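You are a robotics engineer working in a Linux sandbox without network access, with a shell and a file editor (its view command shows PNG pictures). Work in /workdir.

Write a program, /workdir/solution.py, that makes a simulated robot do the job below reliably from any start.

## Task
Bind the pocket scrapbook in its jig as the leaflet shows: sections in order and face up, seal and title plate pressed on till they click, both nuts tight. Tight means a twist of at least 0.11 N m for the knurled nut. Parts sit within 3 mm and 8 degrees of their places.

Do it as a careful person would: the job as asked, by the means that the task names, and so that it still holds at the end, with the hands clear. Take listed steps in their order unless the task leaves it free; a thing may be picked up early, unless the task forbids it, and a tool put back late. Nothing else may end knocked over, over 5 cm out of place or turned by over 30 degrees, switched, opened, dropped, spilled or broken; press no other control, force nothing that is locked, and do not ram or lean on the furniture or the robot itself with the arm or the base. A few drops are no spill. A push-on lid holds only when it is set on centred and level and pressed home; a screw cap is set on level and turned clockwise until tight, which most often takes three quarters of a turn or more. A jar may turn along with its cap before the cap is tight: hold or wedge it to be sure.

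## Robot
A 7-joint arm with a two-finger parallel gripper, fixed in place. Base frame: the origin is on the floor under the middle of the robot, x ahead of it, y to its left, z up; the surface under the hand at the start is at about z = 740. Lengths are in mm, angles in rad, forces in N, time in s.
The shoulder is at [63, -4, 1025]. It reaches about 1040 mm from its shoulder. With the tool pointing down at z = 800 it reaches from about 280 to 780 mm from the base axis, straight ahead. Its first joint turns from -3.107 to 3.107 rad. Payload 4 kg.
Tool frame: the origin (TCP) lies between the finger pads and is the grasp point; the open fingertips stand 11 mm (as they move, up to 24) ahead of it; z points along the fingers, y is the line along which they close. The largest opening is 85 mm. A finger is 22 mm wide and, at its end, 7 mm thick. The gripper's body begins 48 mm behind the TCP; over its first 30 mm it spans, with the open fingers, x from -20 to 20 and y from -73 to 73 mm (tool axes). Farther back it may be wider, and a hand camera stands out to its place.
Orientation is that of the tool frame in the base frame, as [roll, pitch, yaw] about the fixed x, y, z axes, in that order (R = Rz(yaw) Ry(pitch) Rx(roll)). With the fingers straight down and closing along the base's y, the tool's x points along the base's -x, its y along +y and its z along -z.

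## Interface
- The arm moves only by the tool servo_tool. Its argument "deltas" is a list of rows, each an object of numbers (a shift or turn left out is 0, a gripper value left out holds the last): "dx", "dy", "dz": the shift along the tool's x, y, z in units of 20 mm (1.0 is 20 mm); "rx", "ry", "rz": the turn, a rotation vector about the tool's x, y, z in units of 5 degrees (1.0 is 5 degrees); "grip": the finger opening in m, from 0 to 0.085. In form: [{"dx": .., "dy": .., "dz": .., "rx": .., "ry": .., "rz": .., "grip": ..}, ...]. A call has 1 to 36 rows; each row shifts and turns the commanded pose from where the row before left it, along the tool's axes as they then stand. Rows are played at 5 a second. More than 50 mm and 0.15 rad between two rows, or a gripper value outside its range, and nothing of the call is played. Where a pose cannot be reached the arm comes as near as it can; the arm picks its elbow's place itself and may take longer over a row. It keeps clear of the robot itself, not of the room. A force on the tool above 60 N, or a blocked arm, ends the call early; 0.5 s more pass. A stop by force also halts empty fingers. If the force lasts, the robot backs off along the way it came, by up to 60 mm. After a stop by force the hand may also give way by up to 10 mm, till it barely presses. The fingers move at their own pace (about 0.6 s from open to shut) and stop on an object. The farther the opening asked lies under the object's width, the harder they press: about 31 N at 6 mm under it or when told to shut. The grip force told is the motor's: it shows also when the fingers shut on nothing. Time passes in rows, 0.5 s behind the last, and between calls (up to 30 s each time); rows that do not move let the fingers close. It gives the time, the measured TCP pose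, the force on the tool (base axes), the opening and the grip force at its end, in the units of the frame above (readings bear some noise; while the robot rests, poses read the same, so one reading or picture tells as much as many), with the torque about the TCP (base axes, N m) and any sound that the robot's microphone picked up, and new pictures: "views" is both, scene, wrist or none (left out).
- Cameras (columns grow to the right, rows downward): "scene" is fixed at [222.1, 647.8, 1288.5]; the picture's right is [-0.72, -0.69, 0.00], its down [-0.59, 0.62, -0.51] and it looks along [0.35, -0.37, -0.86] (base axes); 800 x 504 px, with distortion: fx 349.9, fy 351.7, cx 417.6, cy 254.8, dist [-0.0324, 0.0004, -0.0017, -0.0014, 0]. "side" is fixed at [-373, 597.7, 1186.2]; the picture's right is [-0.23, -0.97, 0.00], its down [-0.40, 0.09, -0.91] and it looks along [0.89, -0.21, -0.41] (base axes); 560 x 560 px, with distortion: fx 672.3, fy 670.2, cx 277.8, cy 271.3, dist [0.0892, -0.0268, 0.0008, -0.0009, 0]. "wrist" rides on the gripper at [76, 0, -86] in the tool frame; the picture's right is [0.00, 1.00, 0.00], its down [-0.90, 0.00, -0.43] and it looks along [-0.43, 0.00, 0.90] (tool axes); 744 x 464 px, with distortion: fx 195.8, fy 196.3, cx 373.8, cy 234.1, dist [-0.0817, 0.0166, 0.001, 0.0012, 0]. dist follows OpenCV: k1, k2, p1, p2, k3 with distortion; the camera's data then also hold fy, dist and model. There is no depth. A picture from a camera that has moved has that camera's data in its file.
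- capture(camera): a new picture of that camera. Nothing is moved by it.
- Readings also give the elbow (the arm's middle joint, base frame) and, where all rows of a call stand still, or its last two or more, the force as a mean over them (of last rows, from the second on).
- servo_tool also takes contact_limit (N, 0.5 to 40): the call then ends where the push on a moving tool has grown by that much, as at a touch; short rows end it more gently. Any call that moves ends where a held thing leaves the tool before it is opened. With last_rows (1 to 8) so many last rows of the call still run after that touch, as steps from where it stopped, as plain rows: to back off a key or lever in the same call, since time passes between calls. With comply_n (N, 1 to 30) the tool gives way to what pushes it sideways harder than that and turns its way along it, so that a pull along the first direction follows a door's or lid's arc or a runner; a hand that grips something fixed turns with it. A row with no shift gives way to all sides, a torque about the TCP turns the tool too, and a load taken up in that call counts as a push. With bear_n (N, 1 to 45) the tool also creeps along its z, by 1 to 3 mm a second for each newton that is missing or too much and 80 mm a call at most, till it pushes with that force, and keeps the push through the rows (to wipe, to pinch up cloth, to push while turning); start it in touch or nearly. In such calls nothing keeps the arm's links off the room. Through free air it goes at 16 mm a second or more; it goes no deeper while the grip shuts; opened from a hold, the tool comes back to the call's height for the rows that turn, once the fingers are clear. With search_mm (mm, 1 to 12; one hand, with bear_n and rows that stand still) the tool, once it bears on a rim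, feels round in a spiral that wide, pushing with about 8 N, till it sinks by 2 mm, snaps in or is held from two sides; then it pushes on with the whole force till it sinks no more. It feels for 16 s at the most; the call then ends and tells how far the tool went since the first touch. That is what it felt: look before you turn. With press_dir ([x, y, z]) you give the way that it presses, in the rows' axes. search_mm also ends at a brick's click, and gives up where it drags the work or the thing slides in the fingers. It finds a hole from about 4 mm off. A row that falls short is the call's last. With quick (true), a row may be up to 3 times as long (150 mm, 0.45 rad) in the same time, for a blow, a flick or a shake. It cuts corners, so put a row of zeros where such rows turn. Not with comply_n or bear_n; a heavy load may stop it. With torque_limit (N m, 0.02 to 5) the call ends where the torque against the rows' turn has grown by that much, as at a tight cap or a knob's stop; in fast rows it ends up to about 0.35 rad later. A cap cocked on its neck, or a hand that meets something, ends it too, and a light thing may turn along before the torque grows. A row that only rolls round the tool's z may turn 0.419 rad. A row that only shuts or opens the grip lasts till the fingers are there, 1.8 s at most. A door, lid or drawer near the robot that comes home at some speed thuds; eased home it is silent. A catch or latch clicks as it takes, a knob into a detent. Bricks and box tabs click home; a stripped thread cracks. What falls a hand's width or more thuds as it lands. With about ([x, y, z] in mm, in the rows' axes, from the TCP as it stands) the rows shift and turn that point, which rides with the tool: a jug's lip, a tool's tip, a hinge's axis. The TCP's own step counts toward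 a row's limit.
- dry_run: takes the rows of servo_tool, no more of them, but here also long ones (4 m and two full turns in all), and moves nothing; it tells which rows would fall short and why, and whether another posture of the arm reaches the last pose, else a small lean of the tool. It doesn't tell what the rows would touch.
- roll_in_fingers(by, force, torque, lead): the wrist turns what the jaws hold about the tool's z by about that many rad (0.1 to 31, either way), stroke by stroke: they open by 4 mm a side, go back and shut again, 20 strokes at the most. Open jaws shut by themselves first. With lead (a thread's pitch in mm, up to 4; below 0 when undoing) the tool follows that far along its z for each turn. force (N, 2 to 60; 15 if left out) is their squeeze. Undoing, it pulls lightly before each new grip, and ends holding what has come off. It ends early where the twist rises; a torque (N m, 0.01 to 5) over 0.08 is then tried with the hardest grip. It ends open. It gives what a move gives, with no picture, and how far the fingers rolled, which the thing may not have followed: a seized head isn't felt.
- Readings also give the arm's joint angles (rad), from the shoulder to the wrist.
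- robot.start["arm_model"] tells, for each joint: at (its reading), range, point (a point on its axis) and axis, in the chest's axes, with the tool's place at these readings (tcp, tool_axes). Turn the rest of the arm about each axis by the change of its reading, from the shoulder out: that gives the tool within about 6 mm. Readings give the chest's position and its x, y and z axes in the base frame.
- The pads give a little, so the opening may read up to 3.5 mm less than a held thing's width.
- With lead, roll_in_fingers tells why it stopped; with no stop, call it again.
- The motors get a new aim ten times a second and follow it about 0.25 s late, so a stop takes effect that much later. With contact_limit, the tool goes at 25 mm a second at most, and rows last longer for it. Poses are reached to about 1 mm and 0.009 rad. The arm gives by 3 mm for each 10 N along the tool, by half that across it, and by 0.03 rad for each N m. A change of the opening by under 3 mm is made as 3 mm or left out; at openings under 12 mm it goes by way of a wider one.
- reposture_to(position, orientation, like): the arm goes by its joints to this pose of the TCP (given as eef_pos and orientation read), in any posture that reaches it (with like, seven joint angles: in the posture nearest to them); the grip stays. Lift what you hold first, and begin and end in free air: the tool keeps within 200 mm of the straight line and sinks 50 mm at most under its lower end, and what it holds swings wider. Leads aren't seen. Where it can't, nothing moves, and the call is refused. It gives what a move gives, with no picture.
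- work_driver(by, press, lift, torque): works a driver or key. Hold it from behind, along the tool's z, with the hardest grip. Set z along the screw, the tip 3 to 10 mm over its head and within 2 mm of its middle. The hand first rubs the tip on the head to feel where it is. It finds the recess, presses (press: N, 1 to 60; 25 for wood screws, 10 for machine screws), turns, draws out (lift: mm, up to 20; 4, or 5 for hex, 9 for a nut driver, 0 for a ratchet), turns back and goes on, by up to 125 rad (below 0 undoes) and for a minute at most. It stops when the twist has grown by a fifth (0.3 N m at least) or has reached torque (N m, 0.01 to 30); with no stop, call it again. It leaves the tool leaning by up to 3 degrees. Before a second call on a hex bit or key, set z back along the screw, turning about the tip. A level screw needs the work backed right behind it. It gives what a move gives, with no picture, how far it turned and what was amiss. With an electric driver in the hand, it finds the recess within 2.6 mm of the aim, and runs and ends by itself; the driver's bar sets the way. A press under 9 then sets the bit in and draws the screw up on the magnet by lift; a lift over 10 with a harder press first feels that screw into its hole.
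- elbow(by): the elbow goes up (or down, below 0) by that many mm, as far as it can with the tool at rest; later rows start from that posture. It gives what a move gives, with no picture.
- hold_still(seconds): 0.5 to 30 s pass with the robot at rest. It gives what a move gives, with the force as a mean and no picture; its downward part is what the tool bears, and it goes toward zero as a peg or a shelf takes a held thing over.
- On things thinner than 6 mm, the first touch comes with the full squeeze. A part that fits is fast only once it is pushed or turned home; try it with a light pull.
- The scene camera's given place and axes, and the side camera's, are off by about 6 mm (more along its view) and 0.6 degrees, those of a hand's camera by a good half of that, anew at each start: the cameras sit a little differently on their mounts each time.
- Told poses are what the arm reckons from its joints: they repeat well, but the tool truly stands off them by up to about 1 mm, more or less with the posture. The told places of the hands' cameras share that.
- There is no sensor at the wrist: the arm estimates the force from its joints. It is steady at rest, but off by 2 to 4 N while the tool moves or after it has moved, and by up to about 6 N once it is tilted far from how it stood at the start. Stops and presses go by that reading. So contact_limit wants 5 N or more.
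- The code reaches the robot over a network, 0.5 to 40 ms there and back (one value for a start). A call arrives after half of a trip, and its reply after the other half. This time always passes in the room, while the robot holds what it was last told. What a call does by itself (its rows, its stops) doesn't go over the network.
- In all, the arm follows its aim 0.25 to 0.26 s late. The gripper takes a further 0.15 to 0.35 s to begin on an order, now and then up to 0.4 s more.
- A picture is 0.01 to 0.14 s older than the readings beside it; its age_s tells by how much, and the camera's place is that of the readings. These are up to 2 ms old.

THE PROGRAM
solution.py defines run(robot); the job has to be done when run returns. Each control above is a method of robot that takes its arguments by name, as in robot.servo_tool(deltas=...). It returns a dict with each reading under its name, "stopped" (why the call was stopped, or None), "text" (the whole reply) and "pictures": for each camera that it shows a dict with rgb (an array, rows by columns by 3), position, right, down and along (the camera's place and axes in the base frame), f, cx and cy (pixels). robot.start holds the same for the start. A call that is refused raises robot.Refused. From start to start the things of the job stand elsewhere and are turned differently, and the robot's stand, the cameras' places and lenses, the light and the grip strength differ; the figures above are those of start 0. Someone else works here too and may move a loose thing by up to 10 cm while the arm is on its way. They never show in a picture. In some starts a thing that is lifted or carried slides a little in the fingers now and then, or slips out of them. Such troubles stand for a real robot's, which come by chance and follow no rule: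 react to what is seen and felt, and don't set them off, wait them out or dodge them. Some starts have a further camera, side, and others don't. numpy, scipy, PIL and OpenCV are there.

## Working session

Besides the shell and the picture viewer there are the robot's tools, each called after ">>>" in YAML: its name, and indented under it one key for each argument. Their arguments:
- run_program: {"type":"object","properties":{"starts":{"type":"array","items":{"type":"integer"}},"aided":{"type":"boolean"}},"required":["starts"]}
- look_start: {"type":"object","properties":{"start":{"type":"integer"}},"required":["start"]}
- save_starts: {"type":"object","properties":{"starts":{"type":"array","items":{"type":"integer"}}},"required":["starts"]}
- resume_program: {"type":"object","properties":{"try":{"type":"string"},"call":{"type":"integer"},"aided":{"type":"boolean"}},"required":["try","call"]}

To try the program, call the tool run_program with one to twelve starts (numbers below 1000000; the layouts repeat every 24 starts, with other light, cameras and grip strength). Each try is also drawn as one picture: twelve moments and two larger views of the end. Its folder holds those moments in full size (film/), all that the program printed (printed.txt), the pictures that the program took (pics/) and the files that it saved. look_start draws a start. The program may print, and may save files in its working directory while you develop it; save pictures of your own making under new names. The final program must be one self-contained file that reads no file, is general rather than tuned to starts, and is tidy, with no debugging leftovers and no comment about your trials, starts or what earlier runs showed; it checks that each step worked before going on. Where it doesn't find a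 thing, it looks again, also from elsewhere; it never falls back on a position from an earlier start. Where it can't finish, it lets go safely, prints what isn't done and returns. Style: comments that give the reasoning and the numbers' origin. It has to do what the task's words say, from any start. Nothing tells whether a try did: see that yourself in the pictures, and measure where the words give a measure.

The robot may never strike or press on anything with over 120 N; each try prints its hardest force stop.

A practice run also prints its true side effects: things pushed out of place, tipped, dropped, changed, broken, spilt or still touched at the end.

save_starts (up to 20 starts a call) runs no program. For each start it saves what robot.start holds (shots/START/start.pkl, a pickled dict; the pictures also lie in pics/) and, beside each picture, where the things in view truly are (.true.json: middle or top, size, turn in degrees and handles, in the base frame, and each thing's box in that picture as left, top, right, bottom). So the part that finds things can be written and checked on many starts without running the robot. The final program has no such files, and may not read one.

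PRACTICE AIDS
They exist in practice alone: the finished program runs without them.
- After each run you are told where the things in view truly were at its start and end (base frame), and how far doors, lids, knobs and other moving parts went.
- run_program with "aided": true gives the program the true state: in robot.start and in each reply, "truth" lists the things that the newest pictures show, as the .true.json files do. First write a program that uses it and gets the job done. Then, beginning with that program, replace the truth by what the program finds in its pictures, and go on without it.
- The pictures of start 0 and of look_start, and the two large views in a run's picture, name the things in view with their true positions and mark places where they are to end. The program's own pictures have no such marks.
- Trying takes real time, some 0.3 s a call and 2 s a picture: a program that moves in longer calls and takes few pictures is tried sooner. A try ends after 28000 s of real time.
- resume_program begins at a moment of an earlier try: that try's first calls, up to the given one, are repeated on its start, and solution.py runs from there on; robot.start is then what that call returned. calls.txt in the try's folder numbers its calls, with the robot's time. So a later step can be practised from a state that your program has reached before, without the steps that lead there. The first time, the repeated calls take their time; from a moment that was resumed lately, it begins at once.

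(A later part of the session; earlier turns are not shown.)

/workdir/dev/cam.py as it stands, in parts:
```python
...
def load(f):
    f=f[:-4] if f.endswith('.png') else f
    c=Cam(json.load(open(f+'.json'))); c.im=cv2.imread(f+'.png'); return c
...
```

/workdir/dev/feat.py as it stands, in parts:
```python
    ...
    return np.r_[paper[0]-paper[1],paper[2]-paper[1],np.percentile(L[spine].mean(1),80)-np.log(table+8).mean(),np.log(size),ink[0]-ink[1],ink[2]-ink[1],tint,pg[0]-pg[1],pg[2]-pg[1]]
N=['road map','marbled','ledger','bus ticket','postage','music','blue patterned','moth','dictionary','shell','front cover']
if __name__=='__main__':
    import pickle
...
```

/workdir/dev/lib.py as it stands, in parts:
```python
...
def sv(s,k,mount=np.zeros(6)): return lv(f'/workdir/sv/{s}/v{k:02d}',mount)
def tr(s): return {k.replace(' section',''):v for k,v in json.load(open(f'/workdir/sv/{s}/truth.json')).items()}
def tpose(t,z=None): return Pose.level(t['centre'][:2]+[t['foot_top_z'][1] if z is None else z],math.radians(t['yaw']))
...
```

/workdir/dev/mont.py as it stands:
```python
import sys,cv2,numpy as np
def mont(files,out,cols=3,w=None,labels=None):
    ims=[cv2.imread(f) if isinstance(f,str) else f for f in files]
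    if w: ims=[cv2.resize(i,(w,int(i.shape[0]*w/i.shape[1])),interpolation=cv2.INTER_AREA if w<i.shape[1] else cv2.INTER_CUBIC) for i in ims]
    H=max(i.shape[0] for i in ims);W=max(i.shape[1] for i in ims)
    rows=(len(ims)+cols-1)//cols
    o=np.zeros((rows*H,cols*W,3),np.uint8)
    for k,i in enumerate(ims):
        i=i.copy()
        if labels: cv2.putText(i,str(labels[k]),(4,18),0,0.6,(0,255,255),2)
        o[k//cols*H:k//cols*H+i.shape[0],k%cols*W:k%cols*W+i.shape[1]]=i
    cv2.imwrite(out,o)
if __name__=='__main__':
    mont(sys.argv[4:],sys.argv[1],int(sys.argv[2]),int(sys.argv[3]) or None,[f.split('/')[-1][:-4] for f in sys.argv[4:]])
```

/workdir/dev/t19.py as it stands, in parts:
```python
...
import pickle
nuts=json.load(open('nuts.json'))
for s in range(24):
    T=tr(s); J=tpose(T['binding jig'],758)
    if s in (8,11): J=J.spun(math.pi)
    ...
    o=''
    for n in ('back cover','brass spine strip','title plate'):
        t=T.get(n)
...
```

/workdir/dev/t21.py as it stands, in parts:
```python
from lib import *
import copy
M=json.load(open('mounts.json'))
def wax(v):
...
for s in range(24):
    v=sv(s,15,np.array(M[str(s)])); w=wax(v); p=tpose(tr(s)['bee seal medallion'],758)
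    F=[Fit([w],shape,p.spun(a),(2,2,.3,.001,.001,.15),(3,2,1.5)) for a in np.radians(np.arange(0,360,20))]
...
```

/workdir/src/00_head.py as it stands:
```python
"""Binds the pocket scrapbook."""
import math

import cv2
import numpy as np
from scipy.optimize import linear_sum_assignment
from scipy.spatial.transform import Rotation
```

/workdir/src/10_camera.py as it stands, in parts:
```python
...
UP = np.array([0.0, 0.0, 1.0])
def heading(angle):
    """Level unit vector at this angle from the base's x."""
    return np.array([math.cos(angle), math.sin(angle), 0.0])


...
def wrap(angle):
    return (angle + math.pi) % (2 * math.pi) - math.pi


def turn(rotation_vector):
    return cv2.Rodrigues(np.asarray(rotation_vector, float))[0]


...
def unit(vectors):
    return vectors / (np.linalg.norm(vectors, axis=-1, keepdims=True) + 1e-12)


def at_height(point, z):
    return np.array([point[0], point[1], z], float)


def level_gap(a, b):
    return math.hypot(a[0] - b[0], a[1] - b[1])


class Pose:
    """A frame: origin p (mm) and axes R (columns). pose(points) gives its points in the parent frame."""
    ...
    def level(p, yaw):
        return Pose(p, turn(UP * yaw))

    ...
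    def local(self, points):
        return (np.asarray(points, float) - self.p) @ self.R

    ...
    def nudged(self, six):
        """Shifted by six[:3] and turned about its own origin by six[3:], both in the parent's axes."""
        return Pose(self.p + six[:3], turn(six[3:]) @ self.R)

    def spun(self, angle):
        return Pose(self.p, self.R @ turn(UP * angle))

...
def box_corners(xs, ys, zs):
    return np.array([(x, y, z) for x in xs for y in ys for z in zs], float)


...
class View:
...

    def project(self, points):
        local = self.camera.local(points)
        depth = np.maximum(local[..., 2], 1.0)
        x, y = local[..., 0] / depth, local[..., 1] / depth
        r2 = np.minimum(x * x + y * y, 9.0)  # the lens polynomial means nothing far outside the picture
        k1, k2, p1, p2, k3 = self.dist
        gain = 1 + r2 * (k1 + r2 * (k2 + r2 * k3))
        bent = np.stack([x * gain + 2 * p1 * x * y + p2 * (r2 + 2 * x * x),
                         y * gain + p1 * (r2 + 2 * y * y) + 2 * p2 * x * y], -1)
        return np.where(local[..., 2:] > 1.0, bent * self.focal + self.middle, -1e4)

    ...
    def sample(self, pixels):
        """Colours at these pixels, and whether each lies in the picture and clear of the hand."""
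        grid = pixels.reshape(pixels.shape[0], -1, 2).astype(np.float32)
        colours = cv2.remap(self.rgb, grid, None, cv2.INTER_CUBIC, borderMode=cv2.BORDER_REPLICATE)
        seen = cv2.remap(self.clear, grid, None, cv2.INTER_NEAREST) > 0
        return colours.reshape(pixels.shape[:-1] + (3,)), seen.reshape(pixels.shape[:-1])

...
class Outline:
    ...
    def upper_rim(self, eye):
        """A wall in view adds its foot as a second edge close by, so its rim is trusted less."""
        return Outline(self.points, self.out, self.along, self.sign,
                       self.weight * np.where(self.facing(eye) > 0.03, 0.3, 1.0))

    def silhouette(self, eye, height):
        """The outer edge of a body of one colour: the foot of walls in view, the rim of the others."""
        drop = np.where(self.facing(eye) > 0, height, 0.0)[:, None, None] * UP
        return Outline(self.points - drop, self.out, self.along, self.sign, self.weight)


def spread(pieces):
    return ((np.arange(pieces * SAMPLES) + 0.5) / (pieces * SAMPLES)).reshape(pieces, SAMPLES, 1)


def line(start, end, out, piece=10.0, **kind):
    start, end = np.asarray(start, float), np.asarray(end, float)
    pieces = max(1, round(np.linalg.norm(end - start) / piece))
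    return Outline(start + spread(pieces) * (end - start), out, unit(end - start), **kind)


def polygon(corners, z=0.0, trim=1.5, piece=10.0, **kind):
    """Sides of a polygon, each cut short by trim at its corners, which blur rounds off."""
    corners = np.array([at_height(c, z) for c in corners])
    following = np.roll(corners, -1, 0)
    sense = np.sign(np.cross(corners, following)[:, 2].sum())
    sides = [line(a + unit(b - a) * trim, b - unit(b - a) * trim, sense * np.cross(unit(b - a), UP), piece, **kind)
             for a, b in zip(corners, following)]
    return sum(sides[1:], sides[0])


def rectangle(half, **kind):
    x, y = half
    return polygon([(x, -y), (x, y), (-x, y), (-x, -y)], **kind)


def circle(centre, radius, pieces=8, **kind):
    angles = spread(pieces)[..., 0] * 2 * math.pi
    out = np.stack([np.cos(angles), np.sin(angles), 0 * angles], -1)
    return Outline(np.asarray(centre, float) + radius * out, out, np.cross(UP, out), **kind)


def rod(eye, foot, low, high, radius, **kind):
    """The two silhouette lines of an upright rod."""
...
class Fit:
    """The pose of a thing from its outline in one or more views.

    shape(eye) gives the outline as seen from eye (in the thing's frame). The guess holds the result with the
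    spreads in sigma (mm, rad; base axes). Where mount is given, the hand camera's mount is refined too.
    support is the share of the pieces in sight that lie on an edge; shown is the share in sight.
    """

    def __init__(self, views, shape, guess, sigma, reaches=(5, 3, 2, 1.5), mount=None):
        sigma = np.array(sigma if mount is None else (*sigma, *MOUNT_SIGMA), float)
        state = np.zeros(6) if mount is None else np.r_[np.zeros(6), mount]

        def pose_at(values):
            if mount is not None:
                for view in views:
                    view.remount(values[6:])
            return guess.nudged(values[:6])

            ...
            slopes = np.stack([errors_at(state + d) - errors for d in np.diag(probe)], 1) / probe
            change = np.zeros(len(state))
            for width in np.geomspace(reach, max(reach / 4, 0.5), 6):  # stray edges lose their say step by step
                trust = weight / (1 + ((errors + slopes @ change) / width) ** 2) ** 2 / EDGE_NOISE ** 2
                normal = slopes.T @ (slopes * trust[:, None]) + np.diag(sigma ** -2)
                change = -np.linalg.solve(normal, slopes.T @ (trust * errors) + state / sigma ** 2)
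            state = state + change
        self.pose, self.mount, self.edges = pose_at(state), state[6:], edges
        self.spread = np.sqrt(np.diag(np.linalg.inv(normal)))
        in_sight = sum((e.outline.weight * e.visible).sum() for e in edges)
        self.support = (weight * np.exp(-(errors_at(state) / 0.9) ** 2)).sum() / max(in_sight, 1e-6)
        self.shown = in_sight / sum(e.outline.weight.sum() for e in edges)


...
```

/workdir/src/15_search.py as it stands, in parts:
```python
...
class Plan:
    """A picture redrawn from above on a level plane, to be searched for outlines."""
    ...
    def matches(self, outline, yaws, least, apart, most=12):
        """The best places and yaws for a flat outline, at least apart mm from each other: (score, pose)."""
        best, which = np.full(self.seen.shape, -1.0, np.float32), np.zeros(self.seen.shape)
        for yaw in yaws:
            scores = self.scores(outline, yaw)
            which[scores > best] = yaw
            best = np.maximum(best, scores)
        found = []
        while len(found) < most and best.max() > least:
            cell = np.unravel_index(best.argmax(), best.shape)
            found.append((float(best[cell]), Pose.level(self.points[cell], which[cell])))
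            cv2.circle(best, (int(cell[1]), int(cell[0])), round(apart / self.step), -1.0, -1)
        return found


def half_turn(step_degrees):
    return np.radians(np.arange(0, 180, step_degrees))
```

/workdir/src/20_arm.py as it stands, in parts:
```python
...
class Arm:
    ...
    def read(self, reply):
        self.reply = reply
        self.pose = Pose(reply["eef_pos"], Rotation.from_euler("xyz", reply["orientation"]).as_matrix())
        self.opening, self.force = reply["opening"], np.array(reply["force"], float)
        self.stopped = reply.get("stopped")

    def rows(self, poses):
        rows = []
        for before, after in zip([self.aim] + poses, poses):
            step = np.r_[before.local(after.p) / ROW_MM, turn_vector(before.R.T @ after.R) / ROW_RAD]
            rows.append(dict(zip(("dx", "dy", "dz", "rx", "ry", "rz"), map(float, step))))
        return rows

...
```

View /workdir/view/a.png

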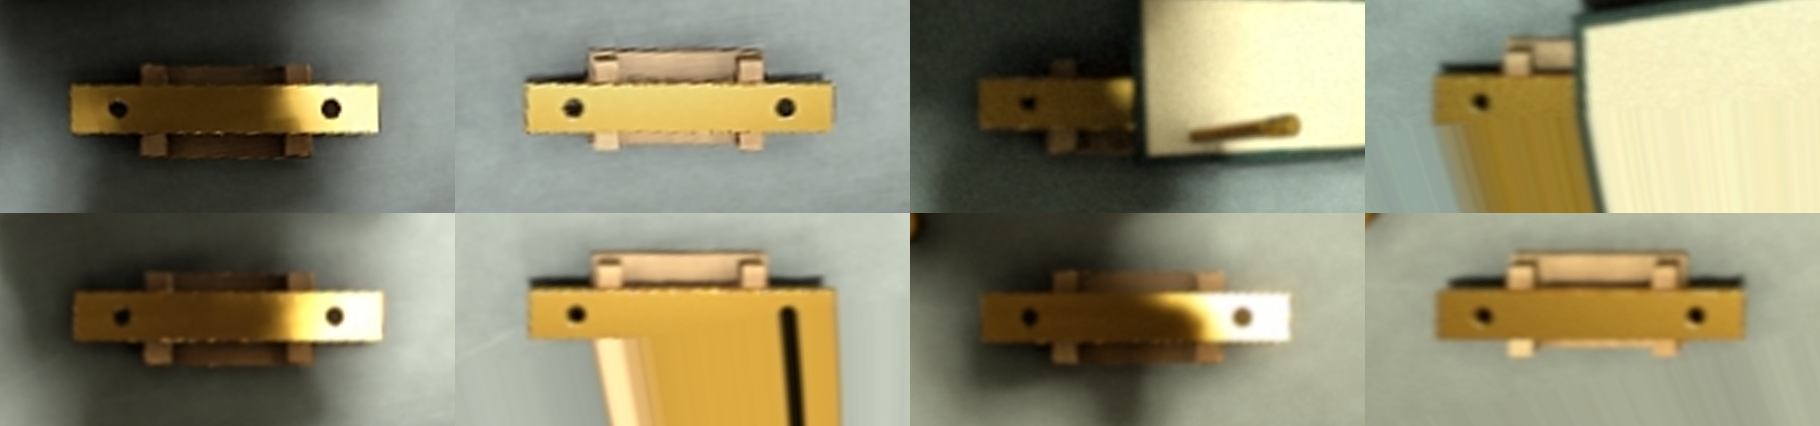

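```bash
cd /workdir; python - <<'E'
import re
s=open('src/10_camera.py').read()
s=s.replace('''    shape(eye) gives the outline as seen from eye (in the thing's frame). The guess holds the result with the
    spreads in sigma (mm, rad; base axes). Where mount is given, the hand camera's mount is refined too.''','''    shape(eye) gives the outline as seen from eye (in the thing's frame). The guess holds the result with the
    spreads in sigma (mm, rad; its own axes). Where mount is given, the hand camera's mount is refined too.''')
s=s.replace("            return guess.nudged(values[:6])","            return guess @ Pose(values[:3], turn(values[3:6]))")
s=s.replace("        self.spread = np.sqrt(np.diag(np.linalg.inv(normal)))\n","")
s=s.replace('''    def project(self, points):''','''    def recoloured(self, rgb):
        other = copy.copy(self)
        other.rgb = np.asarray(rgb, np.float32)
        return other

    def project(self, points):''')
open('src/10_camera.py','w').write(s)
s=open('src/00_head.py').read().replace("import math","import copy\nimport math"); open('src/00_head.py','w').write(s)
E
cat > src/30_parts.py <<'E'


# ---------------------------------------------------------------- the parts
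# Sizes are measured on the kit. Each part's frame lies in the middle of its top face: x runs across the book,
# away from the spine, and y along the spine, toward the book's head.

TABLE, RACK_FLOOR, RAILS, JIG_TOP = 740.0, 743.0, 751.0, 758.0
POSTS = np.array([(-19.0, 35.0, 0.0), (-19.0, -35.0, 0.0)])
POST_HEIGHT = 63.0  # over the back cover's underside; the last 4 mm are a cone
BRACKET_HEIGHT = 4.8

JIG_PLATE = rectangle((50, 75), z=-0.8, piece=15)  # its rounded edge shows a little under the top
BRACKET = ((28.6, 54.7), (14.7, 54.7), (14.7, 62.7), (36.6, 62.7), (36.6, 36.7), (28.6, 36.7))
JIG_BRACKETS = joined(polygon([(sx * x, sy * y) for x, y in BRACKET], z=BRACKET_HEIGHT, sign=1)
                      for sx in (-1, 1) for sy in (-1, 1))

# Spreads for a fit (x, y, z in mm; roll, pitch, yaw in rad).
LYING = (4, 4, 4, 0.03, 0.03, 0.1)  # from one picture, which tells little of a tilt
ASKEW = (4, 4, 8, 0.12, 0.12, 0.1)
FLAT = (2, 2, 0.3, 0.002, 0.002, 0.1)  # on a surface of known height


def jig_shape(eye):
    return JIG_BRACKETS.silhouette(eye, BRACKET_HEIGHT) + JIG_PLATE.upper_rim(eye)


def posts_shape(eye, low, high):
    return joined(rod(eye, post, low, high, 2.4, piece=5) for post in POSTS)


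def holes(x):
    return joined(circle((x, y, 0), 2.9, 4, weight=1.5) for y in POSTS[:, 1])


class Part:
    """A kind of loose part: how it is seen and how it is held."""

    name = ""
    half, thick = (0.0, 0.0), 0.0
    flat = None  # its outline from above
    step = 1.3  # mm a pixel when a picture is searched for it; about what the hand camera gives from 250 mm
    yaws = half_turn(3)  # 1.5 degrees off moves a board's corner by one such pixel
    flips = (0.0,)  # turns that the flat outline doesn't tell apart but the full shape does
    spins = (0.0,)  # turns that make no difference to the part at all
    least = 0.5  # the quality from which a fit is believed
    sides = (math.pi / 2, -math.pi / 2)  # where the hand camera may point, in the part's frame
    grip_at = (0.0, 0.0)
    width = 0.0  # between the jaws
    slack = 7.0  # between each open jaw and the part
    tips = -1.0  # the fingertips' height over the part's underside
    shifts = (0.0,)  # of the grip along the jaws
    rolls = (0.0,)  # degrees by which the jaws may stand askew to the part's sides
    most_pitch, most_roll = 6.0, 2.0  # degrees that the hand may lean when it sets the part in the book

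    def shape(self, eye):
        return self.flat.upper_rim(eye)

    def tint(self, view):
        return view

    def fit(self, views, guess, sigma, reaches=(5, 3, 2, 1.5)):
        return Fit([self.tint(view) for view in views], self.shape, guess, sigma, reaches)

    def quality(self, fit):
        """Support, cut down where less than four fifths of the outline are in sight."""
        return fit.support * min(1.0, fit.shown / 0.8)

    def match(self, views, guess):
        return max((self.fit(views, guess.spun(flip), LYING) for flip in self.flips), key=self.quality)

    def sightings(self, view, centre, half, rests):
        """The fits of this part in a square of the picture, best first. rests are heights it may lie on."""
        fits = []
        for rest in rests:
            plan = Plan(self.tint(view), at_height(centre, rest + self.thick), half, self.step)
            guesses = plan.matches(self.flat, self.yaws, 0.25, min(self.half))
            fits += [self.match([view], guess) for guess in guesses]
        kept = []
        for fit in sorted(fits, key=self.quality, reverse=True):
            if self.quality(fit) > self.least and all(level_gap(fit.pose.p, k.pose.p) > min(self.half) for k in kept):
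                kept.append(fit)
        return kept

    def corners(self):
        x, y = self.half
        return box_corners((-x, x), (-y, y), (0, -self.thick))


class Section(Part):
    half, thick, width = (27.0, 53.0), 4.4, 54.0
    flat = rectangle(half)
    flips = (0.0, math.pi)
    shifts = (0.0, 15.0, -15.0)  # the rails begin 33 mm from the middle, and a finger is 22 mm wide
    rolls = (0.0, 2.0, -2.0, 4.0, -4.0)  # at 4 degrees one finger stands 4 mm lower than the other

    def __init__(self, name):
        self.name = name

    def shape(self, eye):
        return self.flat.upper_rim(eye) + holes(POSTS[0, 0])

    def quality(self, fit):
        """A busy print can pass for holes, so the margin between the holes must also be plain."""
        rgb, seen, _ = fit.edges[0].view.plan(fit.pose @ Pose((POSTS[0, 0], 0, 0)), (5, 26), 1.0)
        grey = np.log(np.maximum(rgb.mean(-1), 0) + 40)
        busy = np.abs(cv2.GaussianBlur(grey, (0, 0), 0.8) - cv2.GaussianBlur(grey, (0, 0), 3))
        return super().quality(fit) - (4 * busy[seen].mean() if seen.any() else 0.2)


class FrontCover(Section):
    half, thick, width = (28.0, 54.0), 3.0, 56.0
    flat = rectangle(half)


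class BackCover(Part):
    """It is taken by both posts: they stand clear of whatever the cover lies on or against."""

    name = "back cover"
    half, thick = (28.0, 54.0), 3.0
    paper = rectangle((24, 50), sign=-1)  # pale, inside a dark border
    border = rectangle((27.9, 53.8), sign=1, weight=0.5)
    flat = paper + border
    flips = (0.0, math.pi)
    sides = (0.0, math.pi)
    grip_at, width, slack, tips = (POSTS[0, 0], 0.0), 74.8, 5.1, 28.0
    rolls = (0.0, 2.0, -2.0)

    def board(self, eye):
        return self.paper + self.border.silhouette(eye, self.thick)

    def shape(self, eye):
        return self.board(eye) + posts_shape(eye, 2, 55)

    def match(self, views, guess):
        # A tilt swings the posts far out of place, so the board alone gives it first.
        guess = Fit(views, self.board, guess, ASKEW, (7, 5, 3, 2)).pose
        return max((self.fit(views, guess.spun(flip), LYING, (8, 5, 3, 2, 1.5)) for flip in self.flips),
                   key=self.quality)


class Strip(Part):
    name = "brass strip"
    half, thick, width, slack = (8.0, 51.0), 3.0, 16.0, 5.0
    flat = rectangle(half) + holes(0)
    spins = (0.0, math.pi)
    shifts = (0.0, 6.0, -6.0)  # the bars of its stand begin 20 mm from the middle
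    rolls = (0.0, 4.0, -4.0, 8.0, -8.0, 12.0, -12.0)  # it is narrow, so both fingers still reach it
    most_pitch, most_roll = 10.0, 4.0

    def shape(self, eye):
        return rectangle(self.half).upper_rim(eye) + holes(0)


class Emblem(Part):
    """What is pressed into a frame on the front cover. The jaws close along the spine, clear of the posts."""

    place = (0.0, 0.0)
    step = 0.9
    sides = (0.0, math.pi)
    slack = 5.0
    tips = 2.3  # the frames stand 1.5 mm proud of the cover
    most_pitch = 0.0


class Plate(Emblem):
    name, place = "title plate", (9.5, 24.0)
    half, thick, width = (15.0, 9.0), 5.0, 18.0
    label = rectangle((12.8, 6.9), sign=-1, piece=4, trim=1)
    flat = label
    yaws = half_turn(6)

    def shape(self, eye):
        return self.label + rectangle(self.half, piece=5, weight=0.3).upper_rim(eye)


class Seal(Emblem):
    name, place = "seal", (9.5, -24.0)
    half, thick, width = (14.0, 14.0), 7.0, 28.0
    # The wax's radius every 15 degrees, with the bee upright. Its lobes tell how the seal is turned.
    radii = (12.7, 12.1, 11.7, 11.6, 11.5, 11.6, 11.5, 11.7, 12.4, 12.7, 12.0, 11.3,
             11.2, 12.9, 12.7, 11.6, 11.5, 11.8, 11.9, 11.8, 11.5, 11.4, 11.8, 12.5)
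    wax = polygon([r * heading(k * math.pi / 12) for k, r in enumerate(radii)], trim=0, sign=1)
    flat = circle((0, 0, 0), 11.9)
    yaws = (0.0,)
    flips = np.radians(np.arange(0, 360, 20))

    def shape(self, eye):
        return self.wax.silhouette(eye, 4.0)

    def tint(self, view):
        """Red shows dark and all else pale, which hides the brass rim and the shadows beside the wax."""
        green_share = (view.rgb[..., 1:2] + 2) / (view.rgb[..., :1] + 2)
        return view.recoloured(np.repeat(20 + 400 * np.clip(green_share - 0.35, 0, 0.45), 3, -1))


class Nut(Part):
    name = "nut"
    half, thick, width = (8.0, 8.0), 10.5, 16.0
    bore = circle((0, 0, 0), 2.6, 4, sign=1, weight=1.5)
    flat = circle((0, 0, 0), 8) + bore
    step = 0.9
    yaws = (0.0,)
    sides = spins = np.radians(np.arange(0, 360, 15))
    tips = 5.5  # the turning fingers sweep over the seal, whose top lies 4 mm over a tight nut's underside
    most_pitch = 0.0

    def shape(self, eye):
        return circle((0, 0, 0), 8, 10).upper_rim(eye) + self.bore


BACK, STRIP, PLATE, SEAL, NUT = BackCover(), Strip(), Plate(), Seal(), Nut()
# In the leaflet's order.
BOARDS = [Section(name + " section") for name in (
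    "road map", "marbled", "ledger", "bus ticket", "postage", "music", "blue patterned", "moth", "dictionary",
    "shell")] + [FrontCover("front cover")]
E
python - <<'E'
s=open('/workdir/src/10_camera.py').read()
s=s.replace('''def spread(pieces):''','''def joined(outlines):
    first, *others = outlines
    return sum(others, first)


def spread(pieces):''')
s=s.replace('''    sides = [line(a + unit(b - a) * trim, b - unit(b - a) * trim, sense * np.cross(unit(b - a), UP), piece, **kind)
             for a, b in zip(corners, following)]
    return sum(sides[1:], sides[0])''','''    return joined(line(a + unit(b - a) * trim, b - unit(b - a) * trim, sense * np.cross(unit(b - a), UP), piece, **kind)
                  for a, b in zip(corners, following))''')
open('/workdir/src/10_camera.py','w').write(s)
s=open('/workdir/src/15_search.py').read()
s=s.replace("at least apart mm from each other: (score, pose).","at least apart mm from each other.").replace("found.append((float(best[cell]), Pose.level(self.points[cell], which[cell])))","found.append(Pose.level(self.points[cell], which[cell]))")
open('/workdir/src/15_search.py','w').write(s)
E
cd dev; cat > t22.py <<'E'
from lib import *
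import pickle
from multiprocessing import Pool
cv2.setNumThreads(1)
M=json.load(open('mounts.json')); NUTS=json.load(open('nuts.json'))
K={'back':(BACK,['back cover'],(1,8,9,10),(741,751,761)),'strip':(STRIP,['brass spine strip'],(1,14,7,9),(751,)),'plate':(PLATE,['title plate'],(1,6,8,15),(751,)),'seal':(SEAL,['bee seal medallion'],(1,6,8,15),(751,)),
 'nut':(NUT,[],(1,6,7,8,9,14,15),(740,)),'board':(BOARDS[0],[b.name.replace(' section','') for b in BOARDS],(1,6,7,8,9,11,12,13),(751,))}
kind=sys.argv[1]; part,names,ks,rests=K[kind]; part.least=.3
def one(s):
    T=tr(s); rows=[]; t=time.time()
    C={n:(np.array(T[n]['centre']),T[n]['yaw'],T[n]['tilt']) for n in names if n in T}
    if kind=='nut': C={f'nut{i}':(np.array(p),0,0) for i,p in enumerate(NUTS[s])}
    for k in ks:
        v=sv(s,k,np.array(M[str(s)]))
        for f in part.sightings(v,v.camera.p,280,rests):
            c=f.pose([0,0,28.5]) if kind=='back' else f.pose.p
            n=min(C,key=lambda n:level_gap(C[n][0],c)) if C else None; g=level_gap(C[n][0],c) if C else 99
            rows.append((s,k,n if g<(25 if kind=='back' else 8) else None,part.quality(f),f.support,f.shown,g,math.degrees(wrap(f.pose.yaw-math.radians(C[n][1]))) if C else 0,math.degrees(f.pose.tilt)-(C[n][2] if C else 0),f.pose.p[2],f.pose.p))
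    return rows,(time.time()-t)/len(ks)
if __name__=='__main__':
    R=Pool(2).map(one,range(24)); rows=sum([r[0] for r in R],[]); print('s/view',np.mean([r[1] for r in R])); pickle.dump(rows,open(f'det_{kind}.pkl','wb'))
    for n in sorted(set(str(r[2]) for r in rows)):
        a=np.array([r[3:10] for r in rows if str(r[2])==n]); best=np.array([max([r[3] for r in rows if str(r[2])==n and r[0]==s] or [0]) for s in range(24)])
        print(f'{n:18s}',len(a),'q',np.percentile(a[:,0],[5,50,95,100]),'worst best',np.sort(best)[:3],np.argsort(best)[:3],*(('gap',np.percentile(a[:,3],[50,95]),'yaw',np.percentile(abs(a[:,4]),[50,90,100]),(abs(a[:,4])>90).sum(),'tilt',np.percentile(abs(a[:,5]),[50,95]),'z',np.percentile(a[:,6],[5,50,95])) if n!='None' else ()))
    print([(r[0],r[1],round(r[3],2),tpose(tr(r[0])['binding jig']).local(r[10]).round().astype(int).tolist()) for r in sorted([r for r in rows if r[2] is None],key=lambda r:-r[3])[:8]])
E
for k in back strip plate seal nut; do python t22.py $k; done
```

```text
s/view 5.031743618349235
None               1066 q [0.31 0.4  0.53 0.61] worst best [0.5  0.52 0.52] [ 3  2 20]
back cover         86 q [0.68 0.87 0.92 0.95] worst best [0.74 0.85 0.86] [ 5 10 19] gap [1.48 4.05] yaw [  0.2    0.65 179.96] 1 tilt [0.43 1.98] z [746.74 755.69 758.05]
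[(0, 1, np.float64(0.61), [99, 6, 9]), (12, 1, np.float64(0.61), [168, -42, -2]), (13, 8, np.float64(0.59), [-296, -129, -19]), (18, 1, np.float64(0.59), [-142, 84, 5]), (14, 1, np.float64(0.58), [198, 23, 10]), (17, 1, np.float64(0.58), [142, 9, 8]), (18, 9, np.float64(0.58), [-256, -39, 6]), (23, 1, np.float64(0.58), [-114, 9, 8])]
s/view 1.0018940245111783
None               925 q [0.41 0.58 0.8  0.89] worst best [0.75 0.77 0.78] [ 5  8 19]
brass spine strip  69 q [0.79 0.93 0.97 0.97] worst best [0.41 0.83 0.89] [ 5 10 19] gap [1.26 1.95] yaw [  0.26 179.65 179.99] 8 tilt [0.33 0.92] z [752.32 753.92 755.03]
[(1, 14, np.float64(0.89), [88, 33, -11]), (0, 1, np.float64(0.89), [-124, -126, -9]), (11, 7, np.float64(0.88), [-345, 98, -9]), (10, 7, np.float64(0.87), [112, -87, -7]), (0, 14, np.float64(0.87), [-170, 11, -9]), (12, 1, np.float64(0.86), [-140, -146, -6]), (17, 7, np.float64(0.86), [130, 7, -8]), (15, 1, np.float64(0.85), [-93, -93, -10])]
s/view 0.8217693567276001
None               935 q [0.34 0.54 0.72 0.84] worst best [0.71 0.71 0.71] [12 19 17]
title plate        77 q [0.79 0.89 0.97 0.98] worst best [0.86 0.88 0.91] [ 5 10  3] gap [1.38 2.83] yaw [178.95 179.9  179.99] 49 tilt [0.72 1.59] z [753.21 755.67 757.73]
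[(13, 1, np.float64(0.84), [-171, -174, -8]), (11, 15, np.float64(0.81), [80, 211, -4]), (0, 1, np.float64(0.8), [-200, -165, -8]), (18, 6, np.float64(0.79), [184, -136, -7]), (2, 8, np.float64(0.78), [-201, -180, -8]), (4, 1, np.float64(0.77), [-180, -134, -8]), (9, 6, np.float64(0.77), [319, 40, -2]), (0, 6, np.float64(0.77), [157, -171, -8])]
s/view 0.9465621908505758
None               582 q [0.32 0.46 0.64 0.76] worst best [0.56 0.56 0.57] [23  9  6]
bee seal medallion 91 q [0.84 0.94 0.97 0.98] worst best [0.94 0.94 0.95] [ 7 19 13] gap [1.87 3.6 ] yaw [  3.85 137.09 155.99] 24 tilt [0.85 2.93] z [754.35 758.85 761.54]
[(20, 1, np.float64(0.76), [-250, -227, -5]), (22, 1, np.float64(0.73), [-257, -225, -5]), (20, 15, np.float64(0.72), [-267, -226, -3]), (2, 8, np.float64(0.71), [-353, -228, -4]), (1, 8, np.float64(0.7), [-323, -123, -8]), (15, 1, np.float64(0.7), [-118, -228, -5]), (20, 15, np.float64(0.68), [-211, -230, -8]), (20, 8, np.float64(0.68), [-417, -226, -3])]
s/view 0.1863552871204558
None               1849 q [0.37 0.52 0.7  0.87] worst best [0.7  0.7  0.71] [ 5  9 16]
nut0               60 q [0.71 0.86 0.95 0.97] worst best [0.72 0.81 0.81] [ 4  5 10] gap [1.28 3.63] yaw [0.   0.01 0.03] 0 tilt [0.72 1.54] z [745.72 749.28 750.1 ]
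nut1               62 q [0.74 0.87 0.94 0.96] worst best [0.76 0.78 0.81] [19  5  9] gap [1.49 3.36] yaw [0.   0.01 0.03] 0 tilt [0.62 1.76] z [746.21 749.48 750.39]
[(18, 7, np.float64(0.87), [145, -56, -12]), (0, 8, np.float64(0.87), [-505, -270, -13]), (17, 15, np.float64(0.86), [-30, -144, -12]), (6, 7, np.float64(0.85), [17, -171, -12]), (14, 9, np.float64(0.85), [-279, -140, -12]), (0, 15, np.float64(0.84), [24, -114, -10]), (14, 15, np.float64(0.84), [36, -177, -14]), (12, 8, np.float64(0.83), [-351, -122, -13])]
```

```bash
cd /workdir/dev; cat > t23.py <<'E'
from lib import *
import pickle
from multiprocessing import Pool
cv2.setNumThreads(1)
M=json.load(open('mounts.json')); NUTS=json.load(open('nuts.json'))
K={'back':(BACK,['back cover'],(1,8,9,10),(751,)),'strip':(STRIP,['brass spine strip'],(1,14,7,9),(751,)),'plate':(PLATE,['title plate'],(1,6,8,15),(751,)),'seal':(SEAL,['bee seal medallion'],(1,6,8,15),(751,)),
 'nut':(NUT,[],(1,6,7,8,9,14,15),(740,)),'board':(BOARDS[0],[b.name.replace(' section','') for b in BOARDS],(1,6,7,8,9,11,12,13),(751,))}
def one(a):
    kind,s=a; part,names,ks,rests=K[kind]; part.least=.35
    T=tr(s); rows=[]
    C={n:(np.array(T[n]['centre']),T[n]['yaw'],T[n]['tilt']) for n in names if n in T}
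    if kind=='nut': C={f'nut{i}':(np.array(p),0,0) for i,p in enumerate(NUTS[s])}
    for k in ks:
        v=sv(s,k,np.array(M[str(s)]))
        for f in part.sightings(v,v.camera.p,280,rests):
            c=f.pose([0,0,28.5]) if kind=='back' else f.pose.p
            n=min(C,key=lambda n:level_gap(C[n][0],c)) if C else None; g=level_gap(C[n][0],c) if C else 99
            rows.append(dict(s=s,k=k,n=n if g<(25 if kind=='back' else 8) else None,sup=f.support,shown=f.shown,q=part.quality(f),p=f.pose.p,R=f.pose.R,dyaw=math.degrees(wrap(f.pose.yaw-math.radians(C[n][1]))) if C else 0))
    return rows
if __name__=='__main__':
    P=Pool(2)
    for kind in K: pickle.dump(sum(P.map(one,[(kind,s) for s in range(24)]),[]),open(f'det_{kind}.pkl','wb'))
E
time python t23.py
cat > t24.py <<'E'
from lib import *
import pickle
M=json.load(open('mounts.json')); ims=[]
for kind,half,part in (('nut',(13,13),NUT),('plate',(20,20),PLATE),('seal',(20,20),SEAL),('strip',(60,60),STRIP),('board',(62,62),BOARDS[0])):
    R=pickle.load(open(f'det_{kind}.pkl','rb')); F=sorted([r for r in R if r['n'] is None],key=lambda r:-r['q'])[:14]; T=sorted([r for r in R if r['n']],key=lambda r:r['q'])[:14]
    for L in (F,T):
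        for r in L:
            im=sv(r['s'],r['k'],np.array(M[str(r['s'])])).plan(Pose(r['p'],r['R']),half,half[0]/50)[0][::-1,:,::-1].clip(0,255).astype(np.uint8).copy(); cv2.putText(im,f"{r['q']:.2f}",(2,12),0,.45,(255,255,0),1); ims.append(im)
mont(ims,'/workdir/view/a.png',14)
E
python t24.py
```

```text
real	6m1.559s
user	11m42.434s
sys	0m5.580s
```

View /workdir/view/a.png

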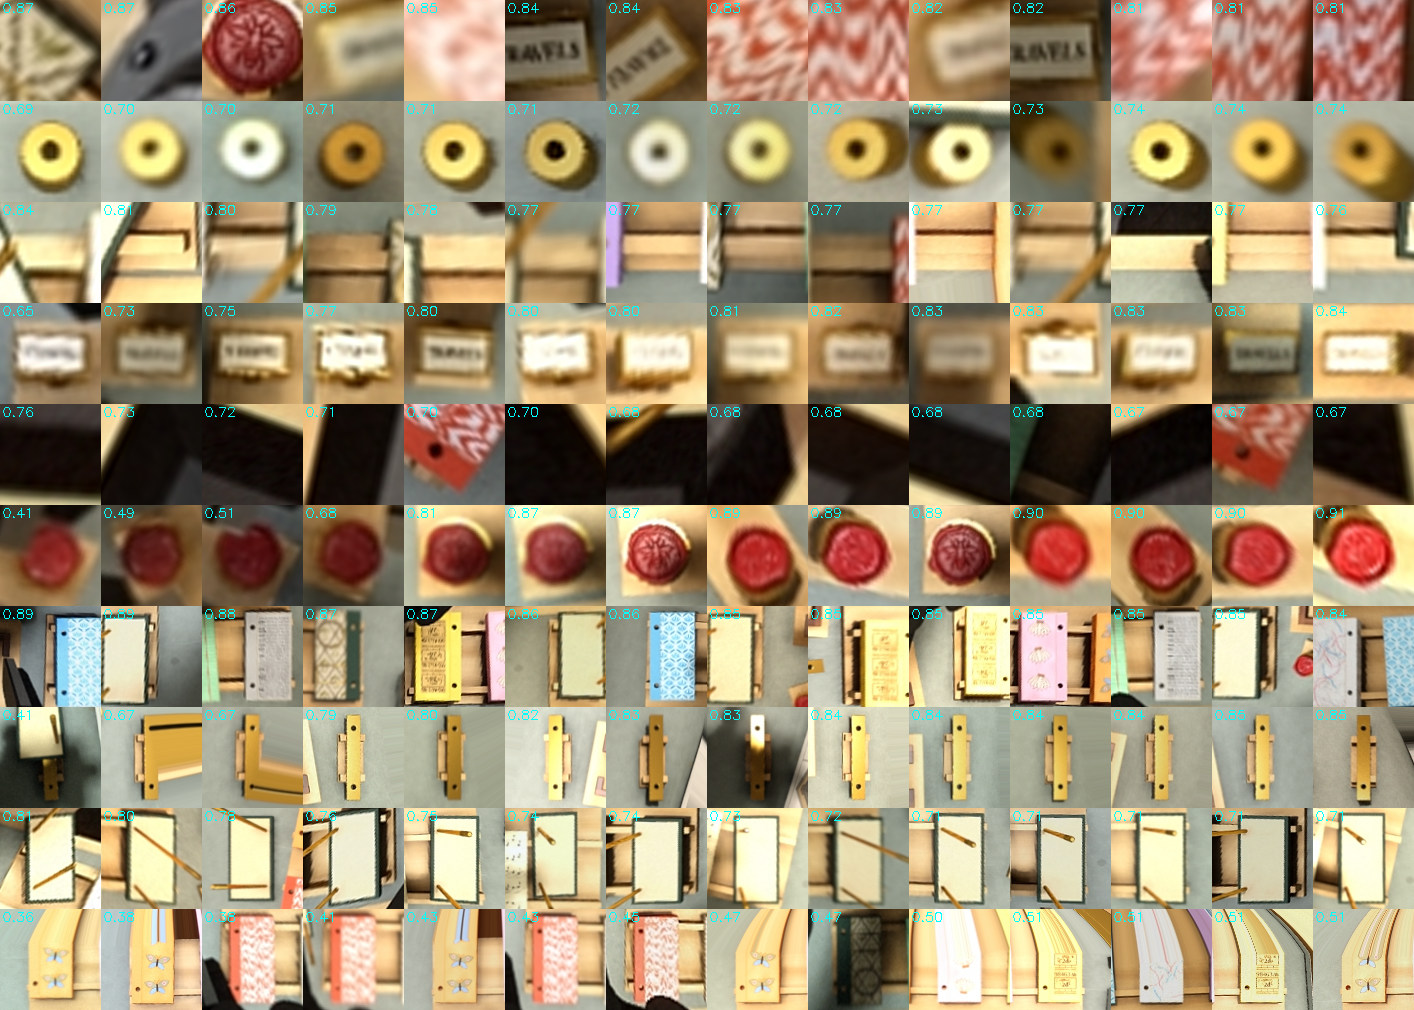

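```bash
cd /workdir/dev; cat > t25.py <<'E'
from lib import *
import pickle,functools
M=json.load(open('mounts.json'))
@functools.lru_cache(12)
def V(s,k): return sv(s,k,np.array(M[str(s)]))
def col(v,p,o):
    pts=o.points.reshape(-1,3) if isinstance(o,Outline) else o
    c,seen=v.sample(v.project(p(pts))); c=np.maximum(c[seen],0)+8
    return c if len(c) else np.ones((1,3))
g=lambda c:c.mean(-1)
def f_nut(v,p):
    face=g(col(v,p,circle((0,0,0),5.3,4))); bore=g(col(v,p,circle((0,0,0),.8,1))); c=np.median(col(v,p,circle((0,0,0),5.3,4)),0)
    return dict(bore=bore.mean()/np.percentile(face,10),even=np.percentile(face,10)/np.percentile(face,90),gr=c[1]/c[0])
def f_plate(v,p):
    lab=col(v,p,rectangle((11,5))); rim=col(v,p,rectangle((14.2,8.2))); b=lambda c:c[:,2]/c[:,0]
    txt=g(col(v,p,line((-9,0,0),(9,0,0),UP,piece=4)))
    return dict(d=np.median(b(lab))-np.percentile(b(rim),70),lab=np.median(b(lab)),rim=np.median(b(rim)),txt=txt.mean()/np.median(g(lab)))
def f_seal(v,p):
    c=col(v,p,circle((0,0,0),9,4)); return dict(red=np.percentile((c[:,0]-c[:,1])/(c[:,0]+30),20))
def f_strip(v,p):
    face=col(v,p,rectangle((4,27))); h=[g(col(v,p,circle((0,y,0),1.2,1))).mean()/np.median(g(col(v,p,circle((0,y,0),5.5,2)))) for y in(-35,35)]
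    return dict(h=max(h),b=np.percentile(face[:,2]/face[:,0],30),gr=np.median(face[:,1]/face[:,0]))
def f_back(v,p):
    return dict(r=np.percentile(g(col(v,p,rectangle((26,52)))),70)/np.median(g(col(v,p,rectangle((20,46))))))
def f_board(v,p):
    h=[np.abs(np.log(col(v,p,circle((-19,y,0),1.2,1)).mean(0)/np.median(col(v,p,circle((-19,y,0),5.5,2)),0))).max() for y in(-35,35)]
    return dict(h=min(h))
for kind,f in (('nut',f_nut),('plate',f_plate),('seal',f_seal),('strip',f_strip),('back',f_back),('board',f_board)):
    R=[r for r in pickle.load(open(f'det_{kind}.pkl','rb')) if r['q']>.5]
    if kind=='board': R=[r for r in R if r['n'] or level_gap(r['p'],tr(r['s'])['back cover']['centre'])>25]
    for r in R: r['f']=f(V(r['s'],r['k']),Pose(r['p'],r['R']))
    pickle.dump(R,open(f'det2_{kind}.pkl','wb'))
    for k in R[0]['f']:
        print(kind,k,'true',np.percentile([r['f'][k] for r in R if r['n']],[0,2,10,50,90,98,100]),'false',sum(1 for r in R if not r['n']),np.percentile([r['f'][k] for r in R if not r['n']],[0,2,10,50,90,98,100]))
    if kind=='board':
        print('flips wrong',[(r['s'],r['k'],r['n'][:4],round(r['q'],2)) for r in R if r['n'] and abs(r['dyaw'])>90]); print('false',sorted([round(r['q'],2) for r in R if not r['n']])[::-1][:20]); 
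        for n in set(r['n'] for r in R if r['n']): print(n,np.percentile([r['q'] for r in R if r['n']==n],[5,50]),round(min(max([r['q'] for r in R if r['n']==n and r['s']==s] or [0]) for s in range(24)),2),np.percentile([r['f']['h'] for r in R if r['n']==n],[2,10]))
E
python t25.py
```

```text
nut bore true [0.06 0.09 0.12 0.19 0.38 0.51 0.61] false 1183 [0.06 0.08 0.15 0.39 1.07 1.43 4.68]
nut even true [0.86 0.88 0.9  0.94 0.97 0.99 1.  ] false 1183 [0.12 0.27 0.46 0.93 0.98 0.99 1.  ]
nut gr true [0.69 0.71 0.73 0.79 0.98 1.   1.  ] false 1183 [0.27 0.35 0.71 0.95 1.26 1.5  1.74]
plate d true [0.09 0.12 0.18 0.29 0.44 0.47 0.5 ] false 570 [-1.4  -0.33 -0.25 -0.09  0.19  0.26  0.4 ]
plate lab true [0.63 0.64 0.72 0.87 0.95 0.98 0.99] false 570 [0.26 0.39 0.5  0.61 0.73 1.01 1.16]
plate rim true [0.2  0.21 0.27 0.5  0.61 0.68 0.78] false 570 [0.21 0.29 0.37 0.57 0.75 0.91 1.12]
plate txt true [0.56 0.63 0.66 0.85 0.97 0.98 0.99] false 570 [0.29 0.74 0.92 1.01 1.08 1.18 1.35]
seal red true [0.36 0.4  0.45 0.52 0.58 0.6  0.61] false 219 [0.   0.02 0.07 0.15 0.24 0.3  0.4 ]
strip h true [0.1  0.1  0.15 0.22 0.33 0.37 0.38] false 680 [0.11 0.2  0.36 0.83 1.94 2.54 3.6 ]
strip b true [0.18 0.18 0.21 0.28 0.44 0.49 0.57] false 680 [0.16 0.19 0.35 0.65 1.12 1.55 1.81]
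strip gr true [0.62 0.65 0.66 0.76 0.87 0.93 1.  ] false 680 [0.46 0.63 0.76 0.91 1.29 1.48 1.6 ]
back r true [0.29 0.31 0.34 0.41 0.52 0.58 0.59] false 89 [0.54 0.55 0.62 0.78 0.92 1.02 1.19]
board h true [0.   0.   0.   0.79 1.7  2.37 3.16] false 155 [0.   0.   0.01 0.08 0.77 1.2  1.27]
flips wrong []
false [np.float64(0.7), np.float64(0.7), np.float64(0.68), np.float64(0.66), np.float64(0.66), np.float64(0.66), np.float64(0.64), np.float64(0.64), np.float64(0.63), np.float64(0.63), np.float64(0.62), np.float64(0.62), np.float64(0.62), np.float64(0.62), np.float64(0.62), np.float64(0.61), np.float64(0.61), np.float64(0.6), np.float64(0.6), np.float64(0.6)]
ledger [0.64 0.9 ] 0.91 [0.   0.51]
moth [0.52 0.68] 0.63 [0. 0.]
shell [0.57 0.91] 0.89 [0. 0.]
postage [0.53 0.91] 0.91 [0. 0.]
music [0.7  0.92] 0.91 [0.  0.4]
marbled [0.7  0.78] 0.75 [0.23 0.4 ]
dictionary [0.64 0.9 ] 0.87 [0.  0.7]
blue patterned [0.59 0.91] 0.91 [0. 0.]
road map [0.56 0.9 ] 0.9 [0. 0.]
bus ticket [0.54 0.82] 0.82 [0. 0.]
front cover [0.65 0.76] 0.76 [0.14 0.28]
```

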